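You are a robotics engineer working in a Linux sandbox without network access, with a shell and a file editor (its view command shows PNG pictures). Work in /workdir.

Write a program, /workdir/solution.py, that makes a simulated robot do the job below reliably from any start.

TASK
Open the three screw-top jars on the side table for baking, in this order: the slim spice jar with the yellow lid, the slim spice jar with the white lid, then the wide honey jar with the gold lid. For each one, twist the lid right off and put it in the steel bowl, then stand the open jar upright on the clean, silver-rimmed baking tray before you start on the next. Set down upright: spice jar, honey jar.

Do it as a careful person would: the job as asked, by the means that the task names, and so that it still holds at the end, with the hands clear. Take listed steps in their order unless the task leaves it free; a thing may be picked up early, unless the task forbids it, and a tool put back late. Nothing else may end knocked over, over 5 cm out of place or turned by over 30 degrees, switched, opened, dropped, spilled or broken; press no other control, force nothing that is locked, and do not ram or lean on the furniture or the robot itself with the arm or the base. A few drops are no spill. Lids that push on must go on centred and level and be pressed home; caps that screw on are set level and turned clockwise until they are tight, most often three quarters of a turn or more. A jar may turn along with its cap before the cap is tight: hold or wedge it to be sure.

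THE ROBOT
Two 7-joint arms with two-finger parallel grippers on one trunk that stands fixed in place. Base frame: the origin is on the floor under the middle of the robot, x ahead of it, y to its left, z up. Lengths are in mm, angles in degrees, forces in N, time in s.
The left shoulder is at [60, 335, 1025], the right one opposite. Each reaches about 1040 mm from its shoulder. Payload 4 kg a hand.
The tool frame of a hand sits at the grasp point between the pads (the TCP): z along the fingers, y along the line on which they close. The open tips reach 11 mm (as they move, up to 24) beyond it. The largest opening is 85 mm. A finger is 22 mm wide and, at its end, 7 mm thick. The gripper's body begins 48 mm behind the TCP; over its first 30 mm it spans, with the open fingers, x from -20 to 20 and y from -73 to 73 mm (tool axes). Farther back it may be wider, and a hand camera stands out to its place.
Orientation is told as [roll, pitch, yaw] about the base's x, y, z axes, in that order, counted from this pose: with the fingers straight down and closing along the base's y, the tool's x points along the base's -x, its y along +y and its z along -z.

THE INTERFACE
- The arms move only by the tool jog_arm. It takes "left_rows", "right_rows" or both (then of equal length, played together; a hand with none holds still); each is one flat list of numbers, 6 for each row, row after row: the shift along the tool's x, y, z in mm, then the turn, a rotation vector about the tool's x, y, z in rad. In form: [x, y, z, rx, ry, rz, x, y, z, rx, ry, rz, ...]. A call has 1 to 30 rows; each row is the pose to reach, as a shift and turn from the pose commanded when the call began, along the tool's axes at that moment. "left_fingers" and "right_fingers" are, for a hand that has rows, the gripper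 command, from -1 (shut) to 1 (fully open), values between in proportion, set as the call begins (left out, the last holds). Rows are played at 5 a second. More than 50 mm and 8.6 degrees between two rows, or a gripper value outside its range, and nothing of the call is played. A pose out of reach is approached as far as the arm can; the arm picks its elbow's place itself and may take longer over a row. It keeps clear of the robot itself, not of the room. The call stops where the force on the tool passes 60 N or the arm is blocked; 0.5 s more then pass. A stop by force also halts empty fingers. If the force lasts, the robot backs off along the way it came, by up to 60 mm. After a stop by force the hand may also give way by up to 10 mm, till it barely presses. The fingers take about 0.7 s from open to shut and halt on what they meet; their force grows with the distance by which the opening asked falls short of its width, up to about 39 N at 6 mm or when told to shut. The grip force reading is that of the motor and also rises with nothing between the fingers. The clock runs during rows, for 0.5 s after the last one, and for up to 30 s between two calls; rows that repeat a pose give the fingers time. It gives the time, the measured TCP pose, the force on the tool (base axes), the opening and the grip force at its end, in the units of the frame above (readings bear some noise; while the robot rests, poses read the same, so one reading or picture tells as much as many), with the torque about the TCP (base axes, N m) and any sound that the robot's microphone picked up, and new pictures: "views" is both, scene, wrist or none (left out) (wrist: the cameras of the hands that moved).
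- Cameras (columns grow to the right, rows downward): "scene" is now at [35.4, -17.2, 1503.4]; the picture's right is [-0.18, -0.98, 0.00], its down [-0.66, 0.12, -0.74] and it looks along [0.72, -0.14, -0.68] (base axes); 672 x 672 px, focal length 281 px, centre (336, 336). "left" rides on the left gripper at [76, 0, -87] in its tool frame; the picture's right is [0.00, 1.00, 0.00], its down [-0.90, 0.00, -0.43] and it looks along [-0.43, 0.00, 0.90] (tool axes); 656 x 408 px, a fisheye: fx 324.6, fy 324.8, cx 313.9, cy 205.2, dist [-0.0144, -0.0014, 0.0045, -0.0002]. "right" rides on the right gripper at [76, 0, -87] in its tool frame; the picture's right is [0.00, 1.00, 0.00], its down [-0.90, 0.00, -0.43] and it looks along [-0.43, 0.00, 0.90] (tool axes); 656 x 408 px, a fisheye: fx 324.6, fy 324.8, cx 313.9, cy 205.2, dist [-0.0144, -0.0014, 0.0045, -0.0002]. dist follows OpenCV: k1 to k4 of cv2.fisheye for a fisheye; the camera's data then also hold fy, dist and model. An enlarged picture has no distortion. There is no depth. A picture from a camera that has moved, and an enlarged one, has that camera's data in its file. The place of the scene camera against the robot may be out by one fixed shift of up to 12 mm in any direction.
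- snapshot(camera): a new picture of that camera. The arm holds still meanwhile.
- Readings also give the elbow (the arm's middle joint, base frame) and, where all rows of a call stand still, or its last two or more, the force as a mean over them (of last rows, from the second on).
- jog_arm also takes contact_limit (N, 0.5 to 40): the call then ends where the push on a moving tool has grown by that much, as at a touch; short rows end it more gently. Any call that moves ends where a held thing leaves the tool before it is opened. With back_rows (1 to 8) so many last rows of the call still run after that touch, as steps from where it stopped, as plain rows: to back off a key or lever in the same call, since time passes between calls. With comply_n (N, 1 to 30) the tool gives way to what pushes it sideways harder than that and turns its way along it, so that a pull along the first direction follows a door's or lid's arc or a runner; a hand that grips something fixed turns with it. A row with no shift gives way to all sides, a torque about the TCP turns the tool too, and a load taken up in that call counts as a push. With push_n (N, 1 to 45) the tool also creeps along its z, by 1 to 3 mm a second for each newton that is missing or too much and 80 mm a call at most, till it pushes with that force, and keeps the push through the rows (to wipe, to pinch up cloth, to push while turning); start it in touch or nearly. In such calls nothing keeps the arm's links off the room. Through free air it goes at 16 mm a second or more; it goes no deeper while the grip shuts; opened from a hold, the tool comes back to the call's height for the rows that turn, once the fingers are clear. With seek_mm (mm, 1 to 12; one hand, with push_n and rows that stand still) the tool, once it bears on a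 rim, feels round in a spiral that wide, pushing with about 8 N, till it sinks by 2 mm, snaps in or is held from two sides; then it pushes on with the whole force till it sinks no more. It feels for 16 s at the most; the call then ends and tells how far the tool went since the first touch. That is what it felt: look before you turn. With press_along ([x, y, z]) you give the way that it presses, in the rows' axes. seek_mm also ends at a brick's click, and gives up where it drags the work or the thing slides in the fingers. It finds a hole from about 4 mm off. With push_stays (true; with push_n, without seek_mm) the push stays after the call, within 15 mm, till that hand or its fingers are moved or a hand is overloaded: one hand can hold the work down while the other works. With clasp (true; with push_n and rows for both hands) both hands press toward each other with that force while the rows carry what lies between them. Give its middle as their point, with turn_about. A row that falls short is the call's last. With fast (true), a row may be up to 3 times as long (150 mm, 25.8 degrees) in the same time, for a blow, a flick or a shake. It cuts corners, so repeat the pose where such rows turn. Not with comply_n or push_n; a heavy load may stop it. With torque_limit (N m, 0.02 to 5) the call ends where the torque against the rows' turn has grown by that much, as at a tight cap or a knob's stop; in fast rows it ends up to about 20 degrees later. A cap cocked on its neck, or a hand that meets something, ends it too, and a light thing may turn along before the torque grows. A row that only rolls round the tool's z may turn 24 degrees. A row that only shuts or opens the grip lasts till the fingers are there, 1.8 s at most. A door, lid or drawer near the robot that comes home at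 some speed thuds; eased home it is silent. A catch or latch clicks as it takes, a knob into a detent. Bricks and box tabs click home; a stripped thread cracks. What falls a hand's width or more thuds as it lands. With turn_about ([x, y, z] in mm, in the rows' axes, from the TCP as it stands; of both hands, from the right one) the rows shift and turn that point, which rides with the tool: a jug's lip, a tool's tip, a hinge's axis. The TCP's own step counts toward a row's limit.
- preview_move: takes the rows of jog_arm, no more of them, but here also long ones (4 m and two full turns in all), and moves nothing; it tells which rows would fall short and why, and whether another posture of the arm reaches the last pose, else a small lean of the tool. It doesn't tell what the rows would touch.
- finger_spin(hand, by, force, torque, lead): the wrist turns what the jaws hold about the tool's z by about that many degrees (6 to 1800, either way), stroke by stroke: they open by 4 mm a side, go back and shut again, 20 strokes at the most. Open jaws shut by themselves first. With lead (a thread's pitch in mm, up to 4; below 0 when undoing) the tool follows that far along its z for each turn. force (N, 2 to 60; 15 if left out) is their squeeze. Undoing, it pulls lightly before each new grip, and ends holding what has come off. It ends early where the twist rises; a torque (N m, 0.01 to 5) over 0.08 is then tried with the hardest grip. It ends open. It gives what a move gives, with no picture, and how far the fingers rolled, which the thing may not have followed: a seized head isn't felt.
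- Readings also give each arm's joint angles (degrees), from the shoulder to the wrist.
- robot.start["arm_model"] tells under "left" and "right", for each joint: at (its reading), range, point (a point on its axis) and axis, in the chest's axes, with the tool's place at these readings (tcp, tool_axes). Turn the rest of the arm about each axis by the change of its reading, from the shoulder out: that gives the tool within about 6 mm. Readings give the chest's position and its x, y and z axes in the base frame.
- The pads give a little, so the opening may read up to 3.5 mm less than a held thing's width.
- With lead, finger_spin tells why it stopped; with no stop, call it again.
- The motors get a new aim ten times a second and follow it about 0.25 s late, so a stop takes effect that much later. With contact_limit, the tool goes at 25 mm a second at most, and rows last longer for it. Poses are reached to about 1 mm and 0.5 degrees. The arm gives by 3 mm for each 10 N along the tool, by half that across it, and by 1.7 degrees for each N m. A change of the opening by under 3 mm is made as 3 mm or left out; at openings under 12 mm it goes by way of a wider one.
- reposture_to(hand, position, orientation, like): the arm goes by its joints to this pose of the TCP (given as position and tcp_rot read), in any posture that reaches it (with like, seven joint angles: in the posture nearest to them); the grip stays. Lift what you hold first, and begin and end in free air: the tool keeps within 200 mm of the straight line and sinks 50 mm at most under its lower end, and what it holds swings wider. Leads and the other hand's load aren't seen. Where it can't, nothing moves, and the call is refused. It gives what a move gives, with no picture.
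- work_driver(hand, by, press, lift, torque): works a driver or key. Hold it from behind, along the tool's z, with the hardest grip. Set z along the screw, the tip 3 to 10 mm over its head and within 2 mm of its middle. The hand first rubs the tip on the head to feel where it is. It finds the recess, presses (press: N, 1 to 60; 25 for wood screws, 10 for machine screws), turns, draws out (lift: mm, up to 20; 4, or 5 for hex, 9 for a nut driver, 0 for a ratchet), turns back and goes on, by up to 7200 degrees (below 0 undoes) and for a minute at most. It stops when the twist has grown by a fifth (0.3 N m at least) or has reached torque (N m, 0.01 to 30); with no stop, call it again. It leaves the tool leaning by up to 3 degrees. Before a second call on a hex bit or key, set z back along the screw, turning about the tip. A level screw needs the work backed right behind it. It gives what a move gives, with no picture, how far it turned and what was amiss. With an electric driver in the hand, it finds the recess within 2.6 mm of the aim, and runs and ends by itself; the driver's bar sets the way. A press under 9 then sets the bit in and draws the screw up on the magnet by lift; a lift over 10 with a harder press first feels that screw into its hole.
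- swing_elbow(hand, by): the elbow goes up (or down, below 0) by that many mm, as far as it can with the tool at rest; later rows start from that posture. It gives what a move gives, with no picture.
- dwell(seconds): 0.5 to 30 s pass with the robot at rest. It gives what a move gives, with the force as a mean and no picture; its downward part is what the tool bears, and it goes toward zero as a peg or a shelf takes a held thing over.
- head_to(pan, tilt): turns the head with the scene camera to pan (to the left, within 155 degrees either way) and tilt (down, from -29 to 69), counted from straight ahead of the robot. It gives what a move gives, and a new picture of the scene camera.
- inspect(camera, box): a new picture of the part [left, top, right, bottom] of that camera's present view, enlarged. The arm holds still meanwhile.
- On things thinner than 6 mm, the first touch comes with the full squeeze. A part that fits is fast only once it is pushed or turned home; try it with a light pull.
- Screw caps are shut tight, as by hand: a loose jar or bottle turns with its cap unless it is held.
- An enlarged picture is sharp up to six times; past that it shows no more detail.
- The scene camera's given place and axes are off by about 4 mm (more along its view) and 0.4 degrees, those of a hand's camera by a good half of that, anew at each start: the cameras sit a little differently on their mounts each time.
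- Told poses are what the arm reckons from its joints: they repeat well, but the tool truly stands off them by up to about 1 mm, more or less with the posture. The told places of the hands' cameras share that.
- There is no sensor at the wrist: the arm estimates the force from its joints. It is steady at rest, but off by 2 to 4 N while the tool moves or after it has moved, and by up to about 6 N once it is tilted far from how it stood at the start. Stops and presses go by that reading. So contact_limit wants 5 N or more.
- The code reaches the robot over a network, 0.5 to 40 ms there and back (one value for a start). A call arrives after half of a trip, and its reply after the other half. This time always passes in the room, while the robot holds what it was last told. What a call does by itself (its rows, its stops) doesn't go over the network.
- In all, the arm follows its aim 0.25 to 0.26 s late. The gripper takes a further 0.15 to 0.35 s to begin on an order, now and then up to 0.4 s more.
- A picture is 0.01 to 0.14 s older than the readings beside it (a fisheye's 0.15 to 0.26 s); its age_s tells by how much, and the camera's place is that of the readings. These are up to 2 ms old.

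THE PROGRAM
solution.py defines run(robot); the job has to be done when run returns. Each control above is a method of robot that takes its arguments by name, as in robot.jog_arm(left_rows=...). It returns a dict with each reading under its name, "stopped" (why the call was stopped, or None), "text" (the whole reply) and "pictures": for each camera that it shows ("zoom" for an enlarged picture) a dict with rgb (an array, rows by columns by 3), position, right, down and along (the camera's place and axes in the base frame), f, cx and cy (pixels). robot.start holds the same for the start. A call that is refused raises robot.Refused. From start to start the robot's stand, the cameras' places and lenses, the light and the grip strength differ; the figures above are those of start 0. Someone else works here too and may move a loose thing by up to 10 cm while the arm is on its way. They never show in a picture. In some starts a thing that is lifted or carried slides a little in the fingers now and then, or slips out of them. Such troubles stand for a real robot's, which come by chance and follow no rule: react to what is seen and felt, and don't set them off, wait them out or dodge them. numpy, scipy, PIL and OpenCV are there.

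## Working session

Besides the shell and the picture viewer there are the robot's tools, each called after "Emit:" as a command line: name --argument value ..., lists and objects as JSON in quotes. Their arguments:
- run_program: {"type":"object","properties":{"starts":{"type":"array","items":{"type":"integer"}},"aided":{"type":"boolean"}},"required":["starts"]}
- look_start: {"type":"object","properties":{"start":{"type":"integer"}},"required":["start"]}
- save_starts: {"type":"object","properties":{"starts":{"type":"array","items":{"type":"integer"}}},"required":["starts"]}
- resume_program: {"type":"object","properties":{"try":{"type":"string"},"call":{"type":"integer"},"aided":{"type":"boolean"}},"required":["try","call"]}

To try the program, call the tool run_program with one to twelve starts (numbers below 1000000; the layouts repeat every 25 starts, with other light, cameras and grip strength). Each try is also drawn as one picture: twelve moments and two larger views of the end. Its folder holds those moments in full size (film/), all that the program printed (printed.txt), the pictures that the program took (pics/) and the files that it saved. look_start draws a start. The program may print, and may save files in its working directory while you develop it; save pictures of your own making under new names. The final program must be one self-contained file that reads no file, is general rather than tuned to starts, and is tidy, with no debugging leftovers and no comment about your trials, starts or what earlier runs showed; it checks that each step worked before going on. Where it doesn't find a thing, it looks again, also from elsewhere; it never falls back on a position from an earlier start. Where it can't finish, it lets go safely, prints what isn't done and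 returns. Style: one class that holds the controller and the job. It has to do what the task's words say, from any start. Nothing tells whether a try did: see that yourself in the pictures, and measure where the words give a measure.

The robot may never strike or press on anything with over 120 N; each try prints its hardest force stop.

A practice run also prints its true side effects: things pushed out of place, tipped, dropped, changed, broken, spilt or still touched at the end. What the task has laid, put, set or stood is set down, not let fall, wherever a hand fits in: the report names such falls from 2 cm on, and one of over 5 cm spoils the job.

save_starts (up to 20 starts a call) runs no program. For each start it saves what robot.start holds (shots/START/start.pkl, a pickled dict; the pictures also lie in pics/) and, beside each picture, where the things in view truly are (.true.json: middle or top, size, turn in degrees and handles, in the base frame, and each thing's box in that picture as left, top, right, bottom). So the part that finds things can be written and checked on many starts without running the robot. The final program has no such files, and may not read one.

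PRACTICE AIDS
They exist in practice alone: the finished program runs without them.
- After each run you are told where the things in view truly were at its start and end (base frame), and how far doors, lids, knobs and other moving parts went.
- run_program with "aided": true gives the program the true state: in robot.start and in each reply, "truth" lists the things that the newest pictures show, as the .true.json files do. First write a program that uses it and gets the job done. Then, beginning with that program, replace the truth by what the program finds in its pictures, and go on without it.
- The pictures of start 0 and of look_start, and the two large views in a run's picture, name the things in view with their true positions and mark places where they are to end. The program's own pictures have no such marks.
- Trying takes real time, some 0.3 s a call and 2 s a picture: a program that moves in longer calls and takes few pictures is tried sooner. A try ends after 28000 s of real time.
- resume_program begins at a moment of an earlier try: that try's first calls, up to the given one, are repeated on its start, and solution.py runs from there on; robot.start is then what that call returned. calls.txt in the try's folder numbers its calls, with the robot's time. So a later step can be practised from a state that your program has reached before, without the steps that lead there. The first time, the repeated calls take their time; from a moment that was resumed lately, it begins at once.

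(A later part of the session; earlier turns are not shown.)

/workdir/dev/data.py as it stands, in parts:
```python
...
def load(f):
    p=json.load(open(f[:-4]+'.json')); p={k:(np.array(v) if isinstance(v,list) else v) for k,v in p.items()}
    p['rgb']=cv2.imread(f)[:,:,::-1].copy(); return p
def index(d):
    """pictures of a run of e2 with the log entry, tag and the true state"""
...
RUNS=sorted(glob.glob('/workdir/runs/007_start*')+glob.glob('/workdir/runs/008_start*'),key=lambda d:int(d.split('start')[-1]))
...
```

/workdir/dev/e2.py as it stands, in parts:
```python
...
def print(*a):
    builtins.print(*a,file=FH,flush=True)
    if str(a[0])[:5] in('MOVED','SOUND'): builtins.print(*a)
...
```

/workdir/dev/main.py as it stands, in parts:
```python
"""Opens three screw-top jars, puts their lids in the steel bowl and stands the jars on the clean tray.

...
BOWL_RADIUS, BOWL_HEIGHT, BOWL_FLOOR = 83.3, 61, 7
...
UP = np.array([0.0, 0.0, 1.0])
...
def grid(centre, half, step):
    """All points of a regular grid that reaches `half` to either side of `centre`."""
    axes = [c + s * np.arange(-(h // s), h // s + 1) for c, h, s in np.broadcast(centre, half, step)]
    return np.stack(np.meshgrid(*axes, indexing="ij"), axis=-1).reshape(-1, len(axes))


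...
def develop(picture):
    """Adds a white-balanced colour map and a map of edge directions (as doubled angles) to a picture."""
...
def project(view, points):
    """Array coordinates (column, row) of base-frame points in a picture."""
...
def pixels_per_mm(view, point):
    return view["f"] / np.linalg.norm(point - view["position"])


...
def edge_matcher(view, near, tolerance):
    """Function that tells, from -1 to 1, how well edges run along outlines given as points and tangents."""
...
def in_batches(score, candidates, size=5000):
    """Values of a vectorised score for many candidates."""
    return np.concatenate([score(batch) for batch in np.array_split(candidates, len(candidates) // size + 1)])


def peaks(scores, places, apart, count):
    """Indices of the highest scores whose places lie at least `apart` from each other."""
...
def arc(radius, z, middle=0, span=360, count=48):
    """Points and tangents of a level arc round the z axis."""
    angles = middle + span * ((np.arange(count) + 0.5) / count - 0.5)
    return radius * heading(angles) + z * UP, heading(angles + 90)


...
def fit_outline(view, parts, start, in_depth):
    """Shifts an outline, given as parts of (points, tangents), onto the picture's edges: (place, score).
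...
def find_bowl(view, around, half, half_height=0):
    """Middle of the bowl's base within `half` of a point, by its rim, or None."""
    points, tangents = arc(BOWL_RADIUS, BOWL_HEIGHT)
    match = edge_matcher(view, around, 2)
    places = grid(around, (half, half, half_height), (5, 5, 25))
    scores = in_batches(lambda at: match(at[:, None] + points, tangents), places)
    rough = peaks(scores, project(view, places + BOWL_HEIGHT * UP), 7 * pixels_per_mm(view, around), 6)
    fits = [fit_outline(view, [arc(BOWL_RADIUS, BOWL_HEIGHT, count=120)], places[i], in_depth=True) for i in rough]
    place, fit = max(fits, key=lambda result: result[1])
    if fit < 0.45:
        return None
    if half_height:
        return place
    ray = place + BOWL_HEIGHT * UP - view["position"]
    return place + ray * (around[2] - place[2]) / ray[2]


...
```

```bash
cd /workdir/dev; cat > t6.py <<'EOF'
from data import load,index,RUNS,jar_truth
from main import *
import sys
np.set_printoptions(precision=1,suppress=True,linewidth=200)
def cands(view, around, half, half_height=0):
    points, tangents = arc(BOWL_RADIUS, BOWL_HEIGHT)
    match = edge_matcher(view, around, 2)
    places = grid(around, (half, half, half_height), (5, 5, 25))
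    scores = in_batches(lambda at: match(at[:, None] + points, tangents), places)
    rough = peaks(scores, project(view, places + BOWL_HEIGHT * UP), 7 * pixels_per_mm(view, around), 6)
    return [(places[i],scores[i],*fit_outline(view, [arc(BOWL_RADIUS, BOWL_HEIGHT, count=120)], places[i], in_depth=True)) for i in rough]
for n,d in list(enumerate(RUNS))[int(sys.argv[1])::2]:
    I=index(d); T=I[1]['truth']
    B=np.r_[[t for t in T if t['name']=='steel bowl'][0]['centre'][:2],690]
    for o in I:
        if o['tag']=='zoom': c=cands(develop(load(o['f'])),np.array([760,0,700.]),380,100)
        elif o['tag']=='bowl' and o['k']==2: c=cands(develop(load(o['f'])),B,130)
        else: continue
        print(n+1,o['tag'],o['f'][-14:],' | '.join(f'{s:.2f}>{f:.2f} {p-B}' for r,s,p,f in c[:6]))
EOF
python3 t6.py 0 > /tmp/a0 & python3 t6.py 1 > /tmp/a1; wait; cat /tmp/a0 /tmp/a1 | sort -k2,2 -k1,1n | cut -c1-230
```

```text
1 bowl s/130_left.png 0.24>0.40 [-145.1   -0.9  -21.4] | 0.24>0.59 [ -3.7   1.1 -10.6] | 0.22>0.40 [-145.    -0.9  -21.2] | 0.21>0.59 [ -3.7   1.1 -10.6] | 0.17>0.59 [ -3.7   1.1 -10.4] | 0.17>0.25 [-98.8 -35.4   6.5]
2 bowl s/146_left.png 0.37>0.59 [-0.1 -2.7 -0.8] | 0.33>0.59 [-0.1 -2.7 -0.7] | 0.23>0.35 [-138.6   -2.3   -5.8] | 0.22>0.35 [-138.5   -2.2   -5.5] | 0.22>0.59 [-0.1 -2.7 -0.7] | 0.20>0.59 [-0.1 -2.7 -0.7]
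3 bowl s/140_left.png 0.47>0.61 [ 3.2  3.7 -1.9] | 0.30>0.38 [-132.     5.6    1.9] | 0.24>0.61 [ 3.2  3.7 -2.1] | 0.24>0.38 [-132.1    5.6    2. ] | 0.21>0.38 [-132.     5.6    2.2] | 0.21>0.61 [ 3.3  3.7 -1.9]
4 bowl s/143_left.png 0.39>0.59 [-1.2  1.  -6. ] | 0.26>0.38 [-136.9    3.2   -6.7] | 0.22>0.59 [-1.2  1.  -6.3] | 0.22>0.59 [-1.2  1.1 -6.1] | 0.21>0.32 [-151.7   11.2  -28. ] | 0.21>0.33 [-124.8   -3.5   10. ]
5 bowl s/140_left.png 0.30>0.57 [-0.6 -2.3 -7. ] | 0.24>0.57 [-0.6 -2.3 -7.2] | 0.20>0.32 [-137.3   -4.9  -14. ] | 0.20>0.32 [-137.3   -4.9  -13.9] | 0.16>0.57 [-0.6 -2.3 -7. ] | 0.16>0.32 [-137.3   -4.9  -13.8]
6 bowl s/153_left.png 0.26>0.57 [ -2.9   0.5 -10.4] | 0.24>0.31 [-133.9   -6.8   -4.8] | 0.22>0.30 [-135.     5.2   -5.7] | 0.22>0.57 [ -3.    0.6 -10.4] | 0.18>0.27 [-20.7   3.5 -24.5] | 0.16>0.57 [ -2.9   0.6 -10.1]
7 bowl s/129_left.png 0.37>0.59 [ 2.  -3.  -3.4] | 0.27>0.59 [ 2.  -3.  -3.4] | 0.25>0.33 [-126.3   -1.2    6.3] | 0.25>0.38 [-138.3   -7.3  -11.8] | 0.25>0.59 [ 2.  -3.  -3.6] | 0.20>0.59 [ 2.  -3.  -3.2]
8 bowl s/146_left.png 0.46>0.60 [-0.4  1.1  0.1] | 0.28>0.60 [-0.4  1.2  0.1] | 0.22>0.60 [-0.4  1.2  0.1] | 0.21>0.34 [-136.8    0.5    5.6] | 0.20>0.60 [-0.4  1.1  0.1] | 0.20>0.34 [-136.5    0.5    6. ]
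9 bowl s/140_left.png 0.33>0.51 [ 3.6  0.9 -4.6] | 0.26>0.34 [-133.2    3.6   -6.1] | 0.22>0.52 [ 0.8  0.8 -4.5] | 0.21>0.29 [-122.3    8.3    2.6] | 0.19>0.34 [-133.3    3.5   -6. ] | 0.18>0.52 [ 0.8  0.7 -4.5]
10 bowl s/136_left.png 0.41>0.54 [-0.4  1.  -0.7] | 0.25>0.54 [-0.4  1.1 -0.6] | 0.22>0.34 [-135.8   -1.7    6.2] | 0.20>0.54 [-0.3  1.  -0.3] | 0.20>0.77 [-203.6  -10.3 -114.5] | 0.18>0.31 [-158.   -10.2  -46.1]
11 bowl s/139_left.png 0.35>0.59 [-1.9 -2.  -5.8] | 0.24>0.59 [-1.9 -2.  -5.9] | 0.24>0.34 [-140.2   -6.4   -8. ] | 0.23>0.34 [-140.1   -6.4   -7.8] | 0.19>0.59 [-1.9 -2.  -5.8] | 0.17>0.21 [-95.9 -46.5  -1.4]
12 bowl s/133_left.png 0.45>0.62 [-0.9  0.6  0.3] | 0.26>0.62 [-0.9  0.5  0.7] | 0.24>0.63 [-2.   2.1 -1.4] | 0.24>0.62 [-0.9  0.4  0.6] | 0.23>0.34 [-141.7   -1.2   -7.9] | 0.23>0.63 [-2.1  2.  -1.5]
13 bowl s/143_left.png 0.33>0.59 [ 1.7 -1.8 -6. ] | 0.24>0.40 [-138.    -3.3  -14. ] | 0.24>0.40 [-138.    -3.3  -14.2] | 0.21>0.59 [ 1.7 -1.8 -6.2] | 0.19>0.59 [ 1.7 -1.8 -6.3] | 0.19>0.31 [-125.7    2.5   -1.6]
14 bowl s/139_left.png 0.36>0.58 [-2.4 -2.3 -4.1] | 0.27>0.58 [-2.4 -2.3 -4.1] | 0.22>0.31 [-128.6   -1.5    8.4] | 0.21>0.32 [-140.7   -7.7  -12.3] | 0.21>0.58 [-2.4 -2.3 -4.1] | 0.18>0.28 [-145.2  -21.6  -23.3]
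15 bowl s/144_left.png 0.39>0.62 [-3.4  0.8 -5.3] | 0.28>0.62 [-3.4  0.8 -5.5] | 0.25>0.35 [-140.5   -0.9  -10.4] | 0.23>0.35 [-140.5   -1.   -10.3] | 0.23>0.62 [-3.4  0.8 -5.5] | 0.22>0.62 [-3.4  0.9 -5.2]
16 bowl s/133_left.png 0.23>0.51 [-5.3  4.3 -7.6] | 0.22>0.29 [-135.1    6.7   -4.4] | 0.18>0.22 [-104.7  -40.6    0.5] | 0.18>0.28 [-135.1   -5.3   -4.5] | 0.17>0.51 [-5.3  4.2 -7.8] | 0.16>0.33 [-146.6    0.6  -22.5]
17 bowl s/136_left.png 0.43>0.61 [-3.  -1.  -1.1] | 0.24>0.61 [-3.  -1.1 -1.1] | 0.21>0.31 [-140.9    1.1  -12. ] | 0.21>0.31 [-141.     1.1  -12. ] | 0.21>0.61 [-3.1 -1.  -1.1] | 0.20>0.61 [-3.1 -1.1 -1.1]
18 bowl s/133_left.png 0.45>0.62 [-0.9  4.2  3.4] | 0.31>0.62 [-0.9  4.2  3.1] | 0.26>0.62 [-0.9  4.3  3.5] | 0.23>0.62 [-0.8  4.3  3.4] | 0.21>0.62 [-0.9  4.2  3.3] | 0.21>0.62 [-0.9  4.3  3.2]
1 zoom s/006_zoom.png 0.69>0.78 [-0.6 -2.2  4.8] | 0.60>0.66 [  3.9 -20.4 -31.8] | 0.52>0.73 [ 102.5   46.3 -171.8] | 0.52>0.54 [-54.6 -36.4  49.5] | 0.51>0.78 [-0.6 -2.3  4.8] | 0.50>0.66 [  3.6 -20.6 -31.4]
2 zoom s/006_zoom.png 0.63>0.81 [-6.9  6.6 11.4] | 0.53>0.58 [ -5.4 -11.7 -22.4] | 0.48>0.58 [ -5.3 -11.7 -22.4] | 0.44>0.81 [-6.9  6.6 11.3] | 0.44>0.66 [ 105.3   52.  -178.8] | 0.43>0.52 [  70.1   32.7 -138.2]
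3 zoom s/006_zoom.png 0.64>0.77 [-5.5 -3.4 19.5] | 0.63>0.67 [ -0.2 -20.6 -18.8] | 0.53>0.67 [ -0.  -20.6 -18.9] | 0.51>0.67 [ -0.4 -20.6 -18.5] | 0.50>0.68 [ 103.4   35.3 -150.9] | 0.47>0.52 [ 43.6  24.  -81.1]
4 zoom s/006_zoom.png 0.66>0.77 [-1.2  2.8 13.1] | 0.57>0.63 [  2.6 -16.4 -20.8] | 0.50>0.63 [  3.2 -16.1 -21.5] | 0.49>0.54 [  65.3   31.1 -123.4] | 0.48>0.63 [  2.4 -16.3 -20.5] | 0.47>0.63 [  2.4 -16.3 -20.7]
5 zoom s/006_zoom.png 0.59>0.81 [-1.5 -4.1 -0.9] | 0.54>0.57 [  6.  -19.8 -41.6] | 0.46>0.57 [  5.1 -20.2 -39.7] | 0.43>0.68 [  99.8   34.2 -174.8] | 0.42>0.57 [  6.1 -19.8 -41.6] | 0.41>0.81 [-1.1 -4.  -1.4]
6 zoom s/006_zoom.png 0.61>0.77 [ 2.6 -1.3 -0. ] | 0.47>0.53 [  6.  -18.9 -36.7] | 0.44>0.70 [ 133.7   44.7 -203.1] | 0.42>0.70 [ 134.2   45.  -203.9] | 0.40>0.45 [  50.6   26.4 -100.2] | 0.40>0.77 [ 3.1 -1.1 -0.7]
7 zoom s/006_zoom.png 0.65>0.75 [ 1.3 -3.5  3.4] | 0.49>0.53 [ -1.7 -24.8 -22.1] | 0.46>0.75 [ 2.1 -3.1  2.4] | 0.44>0.53 [ -1.8 -24.8 -22.2] | 0.43>0.46 [  7.3  14.1 -51.7] | 0.42>0.51 [  74.4   24.1 -140.4]
8 zoom s/006_zoom.png 0.62>0.83 [-0.6  0.9 -2.7] | 0.55>0.60 [  1.5 -17.4 -36. ] | 0.49>0.73 [ 100.    40.3 -177.3] | 0.47>0.73 [  99.9   40.2 -177.2] | 0.47>0.83 [-0.1  1.2 -3.5] | 0.46>0.83 [-0.3  1.1 -3.2]
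9 zoom s/006_zoom.png 0.64>0.77 [ 2.2 -3.5  7.3] | 0.53>0.60 [  8.5 -18.3 -33.3] | 0.47>0.77 [ 2.3 -3.5  7.2] | 0.46>0.70 [ 113.3   36.1 -166.5] | 0.46>0.60 [  8.7 -18.3 -33.4] | 0.43>0.70 [ 113.4   36.2 -166.6]
10 zoom s/006_zoom.png 0.51>0.56 [  6.2 -27.5 -33.8] | 0.50>0.67 [ 1.6 -9.9  2.6] | 0.44>0.70 [ 103.4   36.9 -171.6] | 0.41>0.56 [  6.1 -27.4 -33.7] | 0.41>0.56 [  5.8 -27.7 -34.1] | 0.39>0.67 [  1.6 -10.    2.7]
11 zoom s/006_zoom.png 0.67>0.78 [-2.8  6.2  4.2] | 0.64>0.69 [  3.6 -10.9 -34.1] | 0.56>0.69 [  3.2 -11.  -33.5] | 0.56>0.69 [  3.7 -11.  -34.3] | 0.52>0.72 [  98.    46.6 -169.7] | 0.52>0.78 [-3.5  5.8  5.2]
12 zoom s/006_zoom.png 0.60>0.79 [ 0.4 -6.8 12.3] | 0.49>0.57 [  2.2 -25.6 -20.9] | 0.48>0.79 [ 0.5 -6.8 12.2] | 0.45>0.65 [ 112.3   31.7 -161.6] | 0.43>0.47 [ 45.6  18.6 -83.3] | 0.43>0.57 [  2.4 -25.5 -21. ]
13 zoom s/006_zoom.png 0.64>0.77 [ 4.9  1.7 -1.5] | 0.57>0.60 [  5.1 -17.8 -34.7] | 0.48>0.69 [ 109.4   50.9 -180.9] | 0.48>0.69 [ 109.5   51.1 -181.1] | 0.47>0.60 [  5.2 -17.8 -34.8] | 0.47>0.77 [ 4.1  1.3 -0.5]
14 zoom s/006_zoom.png 0.58>0.80 [3.6 1.8 3.1] | 0.55>0.63 [  8.  -15.2 -33.2] | 0.52>0.63 [  8.  -15.2 -33.2] | 0.46>0.80 [3.6 1.9 3. ] | 0.46>0.72 [ 106.6   41.9 -171.4] | 0.46>0.72 [ 106.9   42.1 -171.9]
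15 zoom s/006_zoom.png 0.66>0.78 [ 5.6 -6.8  0.2] | 0.63>0.69 [ 16.1 -22.  -44.2] | 0.56>0.69 [ 15.9 -22.1 -43.8] | 0.55>0.69 [ 14.8 -22.6 -42.3] | 0.51>0.78 [ 5.5 -6.9  0.4] | 0.51>0.72 [ 108.3   39.9 -174.5]
16 zoom s/006_zoom.png 0.68>0.77 [2.2 5.3 9.4] | 0.58>0.63 [ 12.1 -11.  -33.2] | 0.49>0.63 [ 12.4 -10.8 -33.6] | 0.49>0.51 [ 48.   35.8 -92.7] | 0.48>0.63 [ 12.2 -10.9 -33.4] | 0.48>0.77 [2.2 5.3 9.4]
17 zoom s/006_zoom.png 0.59>0.78 [ 7.5  3.8 -3. ] | 0.58>0.62 [  6.9 -16.8 -33. ] | 0.51>0.62 [  8.  -16.4 -34.5] | 0.50>0.62 [  6.9 -16.9 -33.1] | 0.47>0.78 [ 7.3  3.8 -2.8] | 0.47>0.73 [ 111.2   52.7 -178.8]
18 zoom s/006_zoom.png 0.63>0.78 [-3.6 -6.9  9.7] | 0.60>0.63 [  3.2 -23.5 -31.5] | 0.52>0.63 [  2.5 -23.6 -30.7] | 0.51>0.69 [ 106.4   34.9 -177.9] | 0.50>0.63 [  3.2 -23.3 -31.6] | 0.48>0.69 [ 106.3   34.8 -177.8]
```

```bash
cd /workdir/dev; python3 - <<'EOF'
s=open('main.py').read()
s=s.replace('''    place, fit = max(fits, key=lambda result: result[1])
    if fit < 0.45:
        return None
''','''    fits = [(place, fit) for place, fit in fits if fit > 0.45 and abs(place[2] - around[2]) < max(half_height, 28)]
    if not fits:
        return None
    place, _ = max(fits, key=lambda result: result[1])
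''')
open('main.py','w').write(s)
EOF
cd ..; cat dev/main.py dev/trace.py > solution.py; python3 -c "import solution"; rm -f out.txt
```

```text
(no output)
```

Emit:
run_program --starts '[1,5,6,10]' --aided true

```text
start 1: the program ran to its end; ended at 336 s after 222 calls; force stops 0; side effects: none; picture: runs/010_start1/film.png
truly, at the start (base frame, mm): spice jar middle [620.0, 100.0, 740.0], turned 180.0 degrees; baking tray top [900.0, 50.0, 694.0], turned -90.0 degrees; spice jar middle [620.0, -30.0, 740.0], turned 180.0 degrees; honey jar middle [620.0, -160.0, 738.0], turned 180.0 degrees; lid middle [620.0, -160.0, 782.0], turned 180.0 degrees; lid middle [620.0, 100.0, 784.0], turned 180.0 degrees; lid middle [620.0, -30.0, 784.0], turned 180.0 degrees; steel bowl middle [620.0, 280.0, 720.0], turned 180.0 degrees
truly, at the end (base frame, mm): spice jar middle [878.0, 149.0, 744.0], turned 178.0 degrees; baking tray top [900.0, 50.0, 694.0], turned -90.0 degrees; spice jar middle [880.0, 53.0, 744.0], turned 178.0 degrees; honey jar middle [878.0, -49.0, 742.0], turned -150.0 degrees; lid middle [617.0, 310.0, 709.0], turned -38.0 degrees; steel bowl middle [618.0, 282.0, 720.0], turned 179.0 degrees; lid middle [594.0, 267.0, 706.0], turned 120.0 degrees; lid middle [640.0, 267.0, 706.0], turned 119.0 degrees; floured tray middle [897.0, -514.0, 707.0], turned 180.0 degrees; cooling rack middle [820.0, 550.0, 699.0], turned -92.0 degrees
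truly, parts that move: right low cupboard door turns from 0 (shut) to 108 (open) degrees: 0 at the start, 0 to 0 on the way, 0 at the end
All jars stand open on the tray, their lids lie in the bowl.

start 5: the program ran to its end; ended at 342 s after 233 calls; force stops 0; side effects: none; picture: runs/010_start5/film.png
truly, at the start (base frame, mm): spice jar middle [620.0, 50.0, 740.0], turned 180.0 degrees; baking tray top [900.0, 0.0, 694.0], turned -90.0 degrees; spice jar middle [620.0, -80.0, 740.0], turned 180.0 degrees; honey jar middle [620.0, -210.0, 738.0], turned 180.0 degrees; lid middle [620.0, 50.0, 784.0], turned 180.0 degrees; lid middle [620.0, -210.0, 782.0], turned 180.0 degrees; steel bowl middle [620.0, 230.0, 720.0], turned 180.0 degrees; lid middle [620.0, -80.0, 784.0], turned 180.0 degrees
truly, at the end (base frame, mm): spice jar middle [869.0, 92.0, 744.0], turned 177.0 degrees; baking tray top [900.0, 0.0, 694.0], turned -90.0 degrees; spice jar middle [869.0, -4.0, 744.0], turned -177.0 degrees; honey jar middle [867.0, -118.0, 742.0], turned -156.0 degrees; lid middle [619.0, 264.0, 710.0], turned 56.0 degrees; steel bowl middle [620.0, 234.0, 720.0], turned -179.0 degrees; lid middle [602.0, 217.0, 706.0], turned 122.0 degrees; lid middle [645.0, 220.0, 706.0], turned 38.0 degrees; floured tray middle [897.0, -564.0, 707.0], turned 180.0 degrees; cooling rack middle [820.0, 500.0, 699.0], turned -92.0 degrees
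truly, parts that move: right low cupboard door turns from 0 (shut) to 108 (open) degrees: 0 at the start, 0 to 0 on the way, 0 at the end
All jars stand open on the tray, their lids lie in the bowl.

start 6: the program ran to its end; ended at 385 s after 270 calls; force stops 0; side effects: none; picture: runs/010_start6/film.png
truly, at the start (base frame, mm): spice jar middle [670.0, 50.0, 740.0], turned 180.0 degrees; baking tray top [950.0, 0.0, 694.0], turned -90.0 degrees; spice jar middle [670.0, -80.0, 740.0], turned 180.0 degrees; honey jar middle [670.0, -210.0, 738.0], turned 180.0 degrees; lid middle [670.0, 50.0, 784.0], turned 180.0 degrees; lid middle [670.0, -210.0, 782.0], turned 180.0 degrees; lid middle [670.0, -80.0, 784.0], turned 180.0 degrees; steel bowl middle [670.0, 230.0, 720.0], turned 180.0 degrees
truly, at the end (base frame, mm): spice jar middle [924.0, 100.0, 744.0], turned 177.0 degrees; baking tray top [950.0, 0.0, 694.0], turned -90.0 degrees; spice jar middle [924.0, 1.0, 744.0], turned 180.0 degrees; honey jar middle [923.0, -113.0, 742.0], turned -173.0 degrees; lid middle [670.0, 260.0, 719.0], turned 40.0 degrees; steel bowl middle [671.0, 229.0, 720.0], turned 179.0 degrees; lid middle [653.0, 217.0, 706.0], turned 121.0 degrees; lid middle [694.0, 217.0, 706.0], turned 25.0 degrees; floured tray middle [947.0, -564.0, 707.0], turned -180.0 degrees; cooling rack middle [870.0, 500.0, 699.0], turned -92.0 degrees
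truly, parts that move: right low cupboard door turns from 0 (shut) to 108 (open) degrees: 0 at the start, 0 to 0 on the way, 0 at the end
All jars stand open on the tray, their lids lie in the bowl.

start 10: the program ran to its end; ended at 337 s after 234 calls; force stops 0; side effects: none; picture: runs/010_start10/film.png
truly, at the start (base frame, mm): spice jar middle [620.0, 100.0, 740.0], turned 180.0 degrees; baking tray top [900.0, 50.0, 694.0], turned -90.0 degrees; spice jar middle [620.0, -30.0, 740.0], turned 180.0 degrees; honey jar middle [620.0, -160.0, 738.0], turned 180.0 degrees; lid middle [620.0, -160.0, 782.0], turned 180.0 degrees; lid middle [620.0, 100.0, 784.0], turned 180.0 degrees; steel bowl middle [620.0, 280.0, 720.0], turned 180.0 degrees; lid middle [620.0, -30.0, 784.0], turned 180.0 degrees
truly, at the end (base frame, mm): spice jar middle [877.0, 138.0, 744.0], turned 177.0 degrees; baking tray top [900.0, 50.0, 694.0], turned -90.0 degrees; spice jar middle [877.0, 27.0, 744.0], turned 177.0 degrees; honey jar middle [848.0, -73.0, 742.0], turned -163.0 degrees; lid middle [621.0, 311.0, 710.0], turned -39.0 degrees; steel bowl middle [620.0, 281.0, 720.0], turned 180.0 degrees; lid middle [596.0, 268.0, 706.0], turned 30.0 degrees; lid middle [644.0, 267.0, 706.0], turned 31.0 degrees; floured tray middle [897.0, -514.0, 707.0], turned -180.0 degrees; cooling rack middle [820.0, 550.0, 699.0], turned -92.0 degrees
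truly, parts that move: right low cupboard door turns from 0 (shut) to 108 (open) degrees: 0 at the start, 0 to 0 on the way, 0 at the end
All jars stand open on the tray, their lids lie in the bowl.
```

View /workdir/runs/010_start6/film.png

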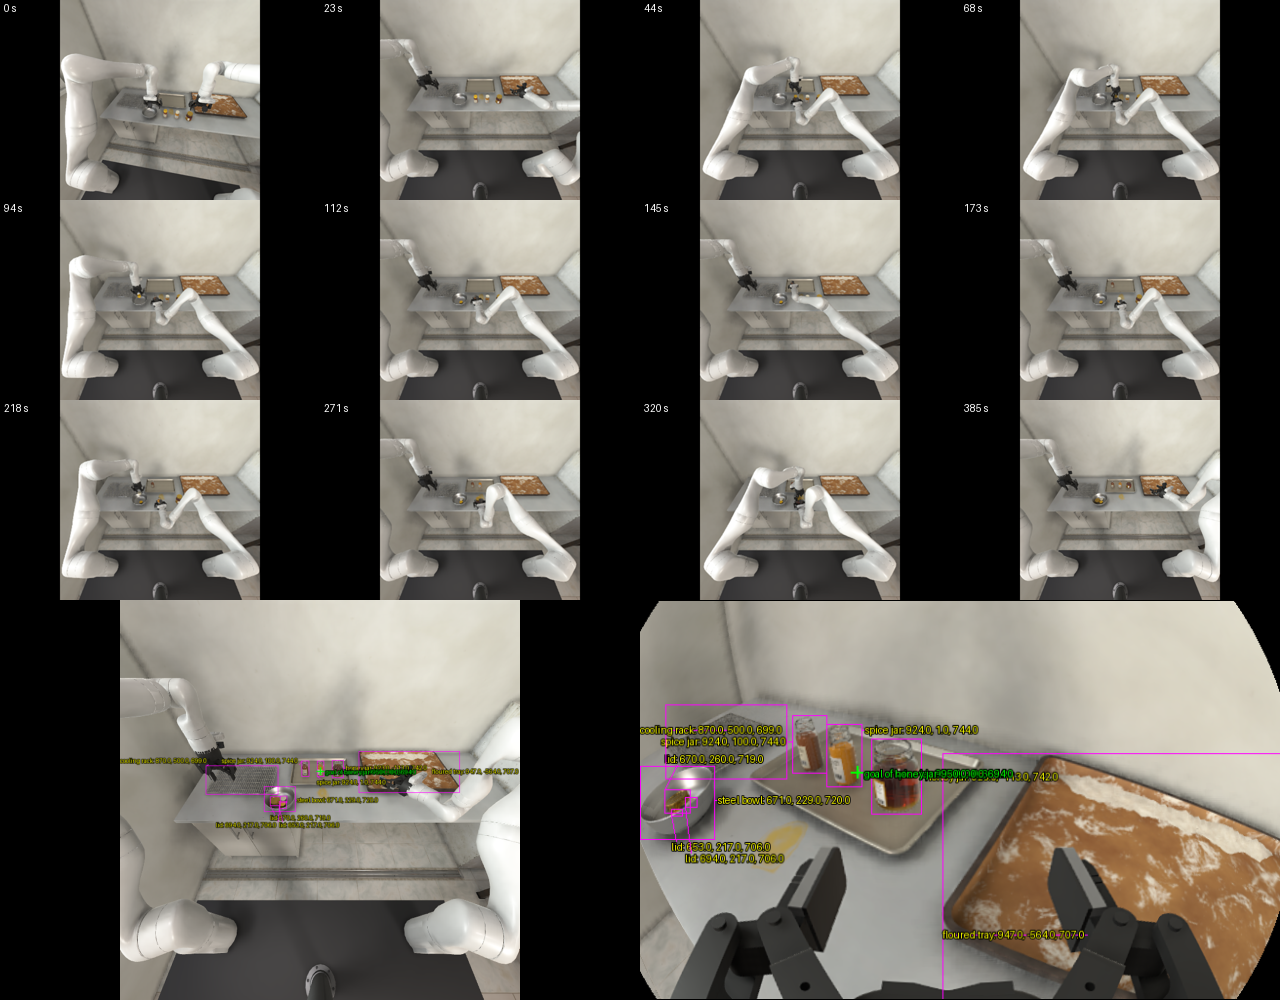

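```bash
cd /workdir; ls runs/010_start6; cut -c1-210 runs/010_start6/out.txt | grep -v truth | sed -n 1,150p
```

```text
calls.txt
film
film.png
out.txt
pics
printed.txt
solution.py
  1 t=8.2 reposture_to left p=[560.0, 400.0, 999.9] r=[0.0, 0.0, 179.9] F=[0.5, 0.5, 0.9] w=85.3 q=[-25, 32, -28, 76, 15, 76, -4]
  2 t=14.7 reposture_to right p=[680.0, -340.1, 900.0] r=[0.9, 78.2, -149.1] F=[-1.0, -0.4, 2.2] w=85.3 q=[-60, 73, -55, 115, 50, -31, 29]
>> survey()
  3 t=15.8 head_to 
  4 t=15.8 inspect scene
     = find_bowl(view, [760.   0. 700.], 380, 100) -> [673.8 229.3 688.7] 3.1s
     = find_tray(view, [760.    0.  688.7], 300) -> [951.5  -2.    0.2] 2.1s
     = find_jar(view, yellow, True, [760.    0.  688.7], 400) -> [675.1  49.1 688.7] 0.5s
     = find_jar(view, white, True, [760.    0.  688.7], 400) -> [675.1 -81.7 688.7] 0.5s
     = find_jar(view, honey, True, [760.    0.  688.7], 400) -> [ 676.  -213.   688.7] 0.6s
>> grasp(yellow)
     = can_follow(right, arr(5, 4)) -> True 0.0s
     = choose_path(right, arr(16, 5, 4), [30 24 18 12  6  0  6 12 18 24 30 36 42 48 54 60], grip the spice jar with the yellow lid, opening=67.0, ignore=yellow) -> arr(5, 4) 0.0s
>> close_in_on(yellow)
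  5 t=25.9 jog_arm right p=[655.5, 46.1, 888.8] r=[-0.7, 77.8, -168.7] F=[-2.0, -1.1, 2.9] w=67.2 q=[11, 77, -58, 107, -20, -92, 54]
  6 t=27.2 jog_arm right p=[568.0, 25.3, 849.6] r=[-0.9, 77.9, -168.8] F=[-2.3, 0.4, 3.6] w=67.2 q=[16, 83, -56, 119, -19, -110, 47]
  7 t=27.2 snapshot right
     = find_jar(view, yellow, True, [675.1  49.1 688.7], 60, in_depth=True) -> [678.3  51.3 681.6] 0.2s
     = find_jar(view, white, True, [675.1 -81.7 681.6], 130, in_depth=True) -> [673.7 -81.2 685.6] 0.2s
     = find_jar(view, honey, True, [ 676.  -213.   681.6], 130, in_depth=True) -> [ 679.  -219.5  680. ] 0.5s
     = way_is_free(yellow, view) -> True 0.8s
  8 t=29.8 jog_arm right p=[589.9, 32.0, 731.0] r=[1.3, 77.9, -166.9] F=[-2.1, 2.0, 3.7] w=67.2 q=[18, 95, -46, 106, -10, -105, 43]
  9 t=29.8 snapshot right
     = find_jar(view, yellow, True, [678.3  51.3 681.6], 40, in_depth=True) -> [676.4  49.9 687. ] 0.3s
     = find_jar(view, white, True, [673.7 -81.2 687. ], 130, in_depth=True) -> [675.3 -82.3 687.6] 0.3s
     = find_jar(view, honey, True, [ 679.  -219.5  687. ], 130, in_depth=True) -> None 0.1s
     = way_is_free(yellow, view) -> True 0.4s
 10 t=31.6 jog_arm right p=[613.2, 36.3, 733.4] r=[-0.4, 78.4, -168.5] F=[-3.7, 0.3, 3.7] w=67.2 q=[17, 94, -46, 103, -9, -101, 43]
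 11 t=33.3 jog_arm right p=[676.1, 50.4, 732.6] r=[-1.0, 77.9, -169.0] F=[-2.6, -0.6, 2.3] w=67.2 q=[15, 92, -46, 93, -9, -89, 45]
 12 t=33.3 snapshot right
     = find_jar(view, yellow, True, [676.4  49.9 687. ], 16, in_depth=True) -> [673.2  49.7 686.8] 0.2s
 13 t=34.6 jog_arm right p=[673.1, 49.6, 733.3] r=[1.3, 77.8, -166.7] F=[-1.4, 1.2, 1.5] w=67.2 q=[16, 92, -46, 94, -10, -89, 45]
     = close_in_on(yellow) -> True 2.2s
 14 t=36.4 jog_arm right p=[673.1, 49.7, 733.4] r=[1.1, 77.8, -166.8] F=[0.0, 0.7, 1.7] w=41.6 q=[16, 92, -46, 94, -10, -89, 45]
>> twist_lid_off(yellow)
>> centre_over_lid(yellow, [673.2  49.7 771.8], 12.0)
 15 t=39.7 jog_arm left p=[674.3, 50.7, 856.7] r=[-0.1, -0.1, -122.8] F=[0.3, -1.2, 1.0] w=59.2 q=[21, 62, -11, 40, 10, 79, -86]
 16 t=39.7 snapshot left
     = find_lid(view, yellow, [673.2  49.7 771.8], 12) -> [670.2  48.9 771.8] 0.1s
 17 t=43.5 jog_arm left p=[673.1, 49.1, 857.5] r=[-0.2, 0.0, 147.1] F=[0.1, -1.9, 1.4] w=59.2 q=[17, 63, -27, 40, 25, 80, -1]
 18 t=43.5 snapshot left
     = find_lid(view, yellow, [673.2  49.7 771.8], 12) -> [670.2  50.3 771.8] 0.1s
     = centre_over_lid(yellow, [673.2  49.7 771.8], 12.0) -> [670.9  49.6 771.8] 0.4s
>> feel_lid(yellow, [670.9  49.6 771.8])
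 19 t=45.2 jog_arm left p=[670.9, 49.4, 836.5] r=[-0.2, 0.0, 147.1] F=[0.2, -1.3, 1.5] w=0.0 q=[16, 64, -27, 43, 25, 77, -2]
 20 t=47.6 jog_arm left p=[670.9, 50.3, 817.2] r=[-0.2, -0.1, 147.1] F=[0.7, -0.8, 3.7] w=0.0 q=[16, 65, -26, 45, 25, 75, -2] STOP stopped in row 9 (left hand): the force on the tool changed by as much as was a
 21 t=48.5 jog_arm left p=[670.6, 49.2, 828.6] r=[-0.2, 0.0, 147.1] F=[-0.5, -3.1, 1.9] w=0.0 q=[16, 64, -26, 44, 24, 76, -2]
 22 t=50.0 jog_arm left p=[670.7, 49.2, 828.9] r=[-0.2, 0.0, 147.1] F=[-0.3, -3.2, 2.1] w=58.8 q=[16, 64, -26, 44, 24, 76, -2]
     = feel_lid(yellow, [670.9  49.6 771.8]) -> 774.2604487197168 0.0s
 23 t=51.6 jog_arm left p=[671.4, 49.9, 800.5] r=[0.2, 0.2, 147.1] F=[0.5, -0.8, 2.1] w=58.8 q=[16, 66, -26, 46, 24, 73, -2]
 24 t=53.2 jog_arm left p=[671.2, 49.7, 800.6] r=[0.3, 0.2, 147.1] F=[0.1, -1.1, 2.7] w=38.8 q=[16, 66, -26, 46, 24, 73, -2]
 25 t=56.1 jog_arm left p=[671.3, 50.3, 802.0] r=[0.2, 0.0, -123.0] F=[0.2, 0.8, 0.2] w=38.8 q=[21, 63, -10, 46, 9, 71, -86]
 26 t=57.2 jog_arm left p=[671.4, 50.4, 802.0] r=[0.3, 0.0, -123.0] F=[0.7, -0.3, 1.1] w=52.8 q=[21, 63, -10, 46, 9, 70, -86]
 27 t=60.2 jog_arm left p=[670.3, 49.0, 801.4] r=[-0.1, -0.2, 146.9] F=[0.6, -1.9, 3.5] w=52.8 q=[17, 66, -25, 45, 24, 73, -2]
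 28 t=62.0 jog_arm left p=[670.8, 49.5, 801.8] r=[-0.3, -0.2, 146.9] F=[1.3, -0.7, 2.4] w=38.8 q=[17, 66, -24, 45, 24, 73, -2]
 29 t=64.9 jog_arm left p=[670.9, 49.9, 802.7] r=[-0.1, 0.0, -123.2] F=[-0.2, -1.5, 4.9] w=38.8 q=[21, 64, -9, 46, 9, 71, -85]
>> lift_if_free([670.9  49.6 802.5])
 30 t=65.9 jog_arm left p=[671.2, 49.9, 804.5] r=[-0.1, 0.1, -123.3] F=[1.2, 0.1, -1.8] w=38.8 q=[22, 64, -9, 46, 9, 72, -85]
 31 t=66.8 jog_arm left p=[670.6, 49.8, 802.8] r=[-0.1, 0.0, -123.3] F=[1.4, 1.1, 2.7] w=38.8 q=[21, 64, -9, 46, 9, 71, -85]
     = lift_if_free([670.9  49.6 802.5]) -> False 0.0s
 32 t=67.9 jog_arm left p=[670.4, 49.7, 801.8] r=[-0.1, 0.0, -123.3] F=[1.6, -1.0, 1.9] w=52.8 q=[21, 64, -9, 46, 9, 71, -85]
 33 t=70.8 jog_arm left p=[671.2, 48.6, 803.1] r=[0.0, -0.1, 147.2] F=[-1.0, -1.6, 1.7] w=52.8 q=[16, 66, -26, 45, 25, 73, -2]
 34 t=72.5 jog_arm left p=[671.4, 49.5, 803.1] r=[-0.1, -0.1, 147.2] F=[-0.7, -0.4, 2.0] w=38.8 q=[16, 66, -26, 45, 25, 73, -2]
 35 t=75.4 jog_arm left p=[671.1, 49.7, 804.3] r=[-0.1, 0.2, -122.7] F=[-0.8, 0.6, 1.9] w=38.8 q=[22, 64, -9, 46, 9, 72, -86]
>> lift_if_free([670.9  49.6 803.5])
 36 t=76.3 jog_arm left p=[671.1, 50.1, 805.9] r=[0.0, 0.2, -122.8] F=[-0.2, 0.2, -3.9] w=38.8 q=[22, 63, -9, 46, 9, 72, -86]
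 37 t=77.2 jog_arm left p=[671.1, 49.9, 804.3] r=[0.0, 0.2, -122.8] F=[-0.1, -0.3, 1.0] w=38.8 q=[22, 64, -9, 46, 9, 71, -86]
     = lift_if_free([670.9  49.6 803.5]) -> False 0.0s
 38 t=78.4 jog_arm left p=[670.9, 48.9, 803.7] r=[0.0, 0.1, -122.8] F=[-1.1, -0.9, 2.7] w=52.8 q=[22, 64, -9, 46, 9, 71, -86]
 39 t=81.5 jog_arm left p=[670.9, 49.9, 804.3] r=[0.3, -0.1, 147.1] F=[-0.4, 0.0, 2.9] w=52.8 q=[16, 66, -26, 45, 25, 74, -2]
 40 t=83.5 jog_arm left p=[670.8, 49.8, 804.1] r=[0.2, -0.1, 147.1] F=[-0.2, -0.3, 3.0] w=38.8 q=[16, 66, -26, 45, 25, 74, -2]
 41 t=86.4 jog_arm left p=[671.0, 49.5, 804.6] r=[-0.2, -0.2, -123.0] F=[0.5, -2.0, 0.6] w=38.8 q=[21, 64, -10, 45, 9, 72, -85]
>> lift_if_free([670.9  49.6 804.5])
 42 t=87.3 jog_arm left p=[671.2, 49.4, 809.7] r=[-0.1, -0.1, -123.1] F=[-0.3, -1.9, -0.2] w=38.8 q=[21, 63, -10, 45, 9, 72, -85]
 43 t=89.1 jog_arm left p=[671.1, 49.5, 835.2] r=[-0.1, -0.1, -123.1] F=[1.0, -2.5, -0.8] w=38.8 q=[21, 62, -10, 43, 9, 75, -85]
     = lift_if_free([670.9  49.6 804.5]) -> True 0.0s
>> put_lid_in_bowl(yellow)
>> lay_lid_in_bowl(yellow)
 44 t=90.0 jog_arm left p=[671.2, 49.8, 863.9] r=[-0.1, -0.1, -123.1] F=[0.7, -3.5, 2.4] w=38.8 q=[22, 60, -10, 41, 8, 79, -85]
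 45 t=92.1 jog_arm left p=[653.4, 229.7, 863.9] r=[0.3, -0.1, -179.7] F=[0.2, -0.5, 0.6] w=38.8 q=[-1, 51, -23, 65, 19, 68, -22]
 46 t=92.1 snapshot left
     = find_bowl(view, [673.8 229.3 689.3], 130) -> [674.  231.3 689.3] 0.6s
 47 t=93.8 jog_arm left p=[652.0, 218.9, 832.6] r=[-0.3, 0.0, 179.8] F=[1.2, -1.5, 1.7] w=38.8 q=[0, 53, -22, 67, 20, 64, -23]
 48 t=93.8 snapshot left
     = find_bowl(view, [674.  231.3 689.3], 110) -> [671.  230.8 689.3] 0.5s
 49 t=95.9 jog_arm left p=[652.8, 219.8, 752.5] r=[-0.3, 0.0, 179.8] F=[0.8, -1.3, 1.0] w=38.8 q=[1, 59, -20, 70, 21, 55, -24]
 50 t=98.4 jog_arm left p=[652.9, 218.9, 722.7] r=[-0.3, 0.0, 179.8] F=[0.2, -0.7, 2.1] w=38.8 q=[2, 62, -19, 70, 22, 52, -24] STOP stopped in row 10 (left hand): the force on the tool changed by as much as was
 51 t=99.3 jog_arm left p=[652.8, 218.8, 722.6] r=[-0.3, 0.0, 179.8] F=[0.2, -0.8, 1.8] w=48.0 q=[2, 62, -19, 70, 22, 52, -24]
 52 t=100.8 jog_arm left p=[653.2, 218.9, 792.8] r=[-0.3, 0.0, 179.8] F=[1.0, -2.1, 0.1] w=48.0 q=[1, 56, -20, 68, 20, 59, -23]
     = lay_lid_in_bowl(yellow) -> True 1.3s
 53 t=102.2 jog_arm left p=[652.9, 219.1, 864.3] r=[-0.2, 0.0, 179.8] F=[-1.1, 0.7, 0.3] w=48.0 q=[1, 51, -21, 65, 18, 68, -21]
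 54 t=103.1 jog_arm left p=[653.6, 231.2, 863.6] r=[-0.2, 0.0, 179.8] F=[0.1, 0.9, 2.8] w=48.0 q=[0, 51, -21, 65, 18, 67, -20]
 55 t=103.1 snapshot left
     = find_bowl(view, [674.  231.3 689.3], 130) -> [670.5 232.  689.3] 0.5s
     = find_lid(view, yellow, [670.5 232.  696.3], 55) -> [653.2 219.1 696.3] 0.2s
 56 t=105.8 jog_arm left p=[559.8, 400.1, 999.5] r=[0.1, 0.2, 179.9] F=[1.9, -2.0, 1.0] w=48.0 q=[-23, 31, -25, 76, 13, 75, -2]
>> put_on_tray(yellow)
>> carry(yellow, 42, fn)
 57 t=105.8 snapshot right
 58 t=107.6 jog_arm right p=[673.6, 49.9, 775.4] r=[1.1, 77.8, -166.9] F=[-2.5, 0.4, 0.4] w=41.2 q=[15, 87, -47, 98, -13, -89, 46]
 59 t=107.6 snapshot right
     = measure_slide(yellow, view, [670.9  49.6 689.3], view, [671.5  49.6 731.1]) -> 11.0 0.0s
>> stand_down(yellow)
 60 t=108.8 dwell 
 61 t=110.9 jog_arm right p=[673.7, 49.5, 753.3] r=[0.9, 77.8, -167.0] F=[-1.7, 1.4, 3.6] w=41.2 q=[15, 90, -46, 96, -11, -89, 45] STOP stopped in row 8 (right hand): the force on the tool changed by as much as
 62 t=112.0 jog_arm right p=[673.5, 49.3, 753.3] r=[1.1, 77.7, -166.9] F=[-1.8, 0.0, 4.8] w=41.2 q=[15, 90, -46, 96, -11, -89, 45] STOP stopped in row 3 (right hand): the force on the tool changed by as much as
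     = carry(yellow, 42, fn) -> False 0.2s
>> withdraw(yellow)
 63 t=113.1 jog_arm right p=[673.5, 49.3, 753.1] r=[-1.3, 77.8, -169.2] F=[-3.0, 1.3, 4.6] w=67.6 q=[15, 90, -46, 96, -11, -89, 45]
 64 t=114.7 jog_arm right p=[604.8, 35.3, 773.7] r=[-1.3, 77.8, -169.2] F=[-0.7, 0.9, 2.9] w=67.6 q=[17, 89, -48, 108, -13, -102, 43]
 65 t=116.0 jog_arm right p=[574.7, 29.2, 873.6] r=[-1.3, 77.8, -169.2] F=[-1.3, 0.4, 1.7] w=67.6 q=[16, 79, -56, 119, -23, -107, 47]
 66 t=116.0 snapshot right
     = find_jar(view, yellow, False, [671.5  49.6 689.3], 40) -> [673.2  50.  689.3] 0.2s
 67 t=117.6 jog_arm right p=[663.1, 48.6, 902.9] r=[-0.6, 78.1, -168.6] F=[-1.4, 2.1, 2.8] w=67.6 q=[11, 74, -57, 106, -22, -90, 54]
 68 t=120.3 jog_arm right p=[679.5, -339.8, 900.7] r=[0.7, 77.8, -149.6] F=[-1.4, 2.5, 3.1] w=67.6 q=[-59, 72, -54, 116, 49, -32, 29]
>> grasp(yellow)
     = can_follow(right, arr(5, 4)) -> True 0.0s
     = choose_path(right, arr(16, 5, 4), [30 24 18 12  6  0  6 12 18 24 30 36 42 48 54 60], grip the spice jar with the yellow lid, opening=67.0, ignore=yellow) -> arr(5, 4) 0.0s
>> close_in_on(yellow)
 69 t=123.0 jog_arm right p=[651.8, 45.3, 889.8] r=[0.4, 77.9, -167.4] F=[-1.6, 0.9, 4.0] w=67.6 q=[11, 77, -58, 108, -21, -92, 54]
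 70 t=124.4 jog_arm right p=[565.6, 27.4, 849.5] r=[0.4, 77.9, -167.4] F=[0.9, 0.5, 4.0] w=67.6 q=[16, 83, -55, 119, -20, -110, 47]
 71 t=124.4 snapshot right
     = find_jar(view, yellow, False, [673.2  50.  689.3], 60, in_depth=True) -> [680.5  51.9 679.9] 0.3s
     = find_jar(view, white, True, [675.3 -82.3 689.3], 130, in_depth=True) -> [675.5 -82.4 684.2] 0.3s
     = find_jar(view, honey, True, [ 679.  -219.5  689.3], 130, in_depth=True) -> [ 679.4 -219.7  680. ] 0.6s
     = way_is_free(yellow, view) -> True 0.9s
 72 t=127.2 jog_arm right p=[592.8, 33.7, 738.7] r=[-0.9, 78.3, -169.0] F=[-2.2, 0.5, 3.2] w=67.6 q=[18, 94, -46, 106, -10, -105, 43]
 73 t=127.2 snapshot right
     = find_jar(view, yellow, False, [680.5  51.9 689.3], 40, in_depth=True) -> [676.8  49.6 686.3] 0.1s
     = find_jar(view, white, True, [675.5 -82.4 689.3], 130, in_depth=True) -> [675.1 -82.5 686.5] 0.2s
     = find_jar(view, honey, True, [ 679.4 -219.7  689.3], 130, in_depth=True) -> None 0.1s
     = way_is_free(yellow, view) -> True 0.3s
 74 t=128.6 jog_arm right p=[613.0, 35.3, 736.2] r=[-0.8, 78.3, -168.9] F=[-1.7, 0.5, 4.3] w=67.6 q=[17, 94, -46, 104, -9, -101, 43]
 75 t=130.3 jog_arm right p=[677.2, 50.1, 734.5] r=[1.1, 77.8, -166.8] F=[-3.5, 0.1, 4.3] w=67.6 q=[15, 92, -45, 94, -10, -89, 45]
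 76 t=130.3 snapshot right
     = find_jar(view, yellow, False, [676.8  49.6 689.3], 16, in_depth=True) -> [673.5  49.6 686.5] 0.1s
 77 t=131.5 jog_arm right p=[673.8, 50.1, 735.6] r=[-1.4, 77.8, -169.2] F=[-1.4, 0.6, 2.6] w=67.6 q=[15, 92, -45, 94, -9, -89, 44]
     = close_in_on(yellow) -> True 2.0s
 78 t=133.3 jog_arm right p=[673.8, 50.0, 735.5] r=[-1.5, 77.9, -169.3] F=[-1.2, 1.0, 2.4] w=41.2 q=[15, 92, -45, 94, -9, -89, 44]
>> carry(yellow, 42, fn)
 79 t=133.3 snapshot right
 80 t=135.2 jog_arm right p=[673.3, 50.3, 777.6] r=[1.0, 77.7, -167.4] F=[-1.7, -1.1, 0.2] w=41.2 q=[15, 87, -48, 98, -13, -90, 47]
 81 t=135.2 snapshot right
     = measure_slide(yellow, view, [673.5  49.6 689.3], view, [672.9  49.4 731.4]) -> 0.0 0.0s
 82 t=135.2 inspect scene
     = find_tray(view, [951.5  -2.  689.3], 140) -> [951.5   0.    0. ] 0.4s
     = can_follow(right, [[673.3  50.3 777.6  12. ] [799.9  75.2 777.6  12. ] [926.5 100.  777.6  12. ]]) -> True 0.0s
     = choose_path(right, arr(3000, 3, 4), arr(3000,), put the spice jar with the yellow lid on the tray, opening=63.0, ignore=yellow, load=21.5) -> [[673.3  50.3 777.6  12. ] [799.9  75.2 777.6  12. ] [926.5 1
 83 t=137.9 jog_arm right p=[773.6, 69.9, 777.7] r=[-0.9, 78.1, -168.7] F=[-3.7, 0.1, 1.8] w=41.2 q=[14, 88, -48, 79, -12, -71, 50]
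 84 t=137.9 snapshot right
```

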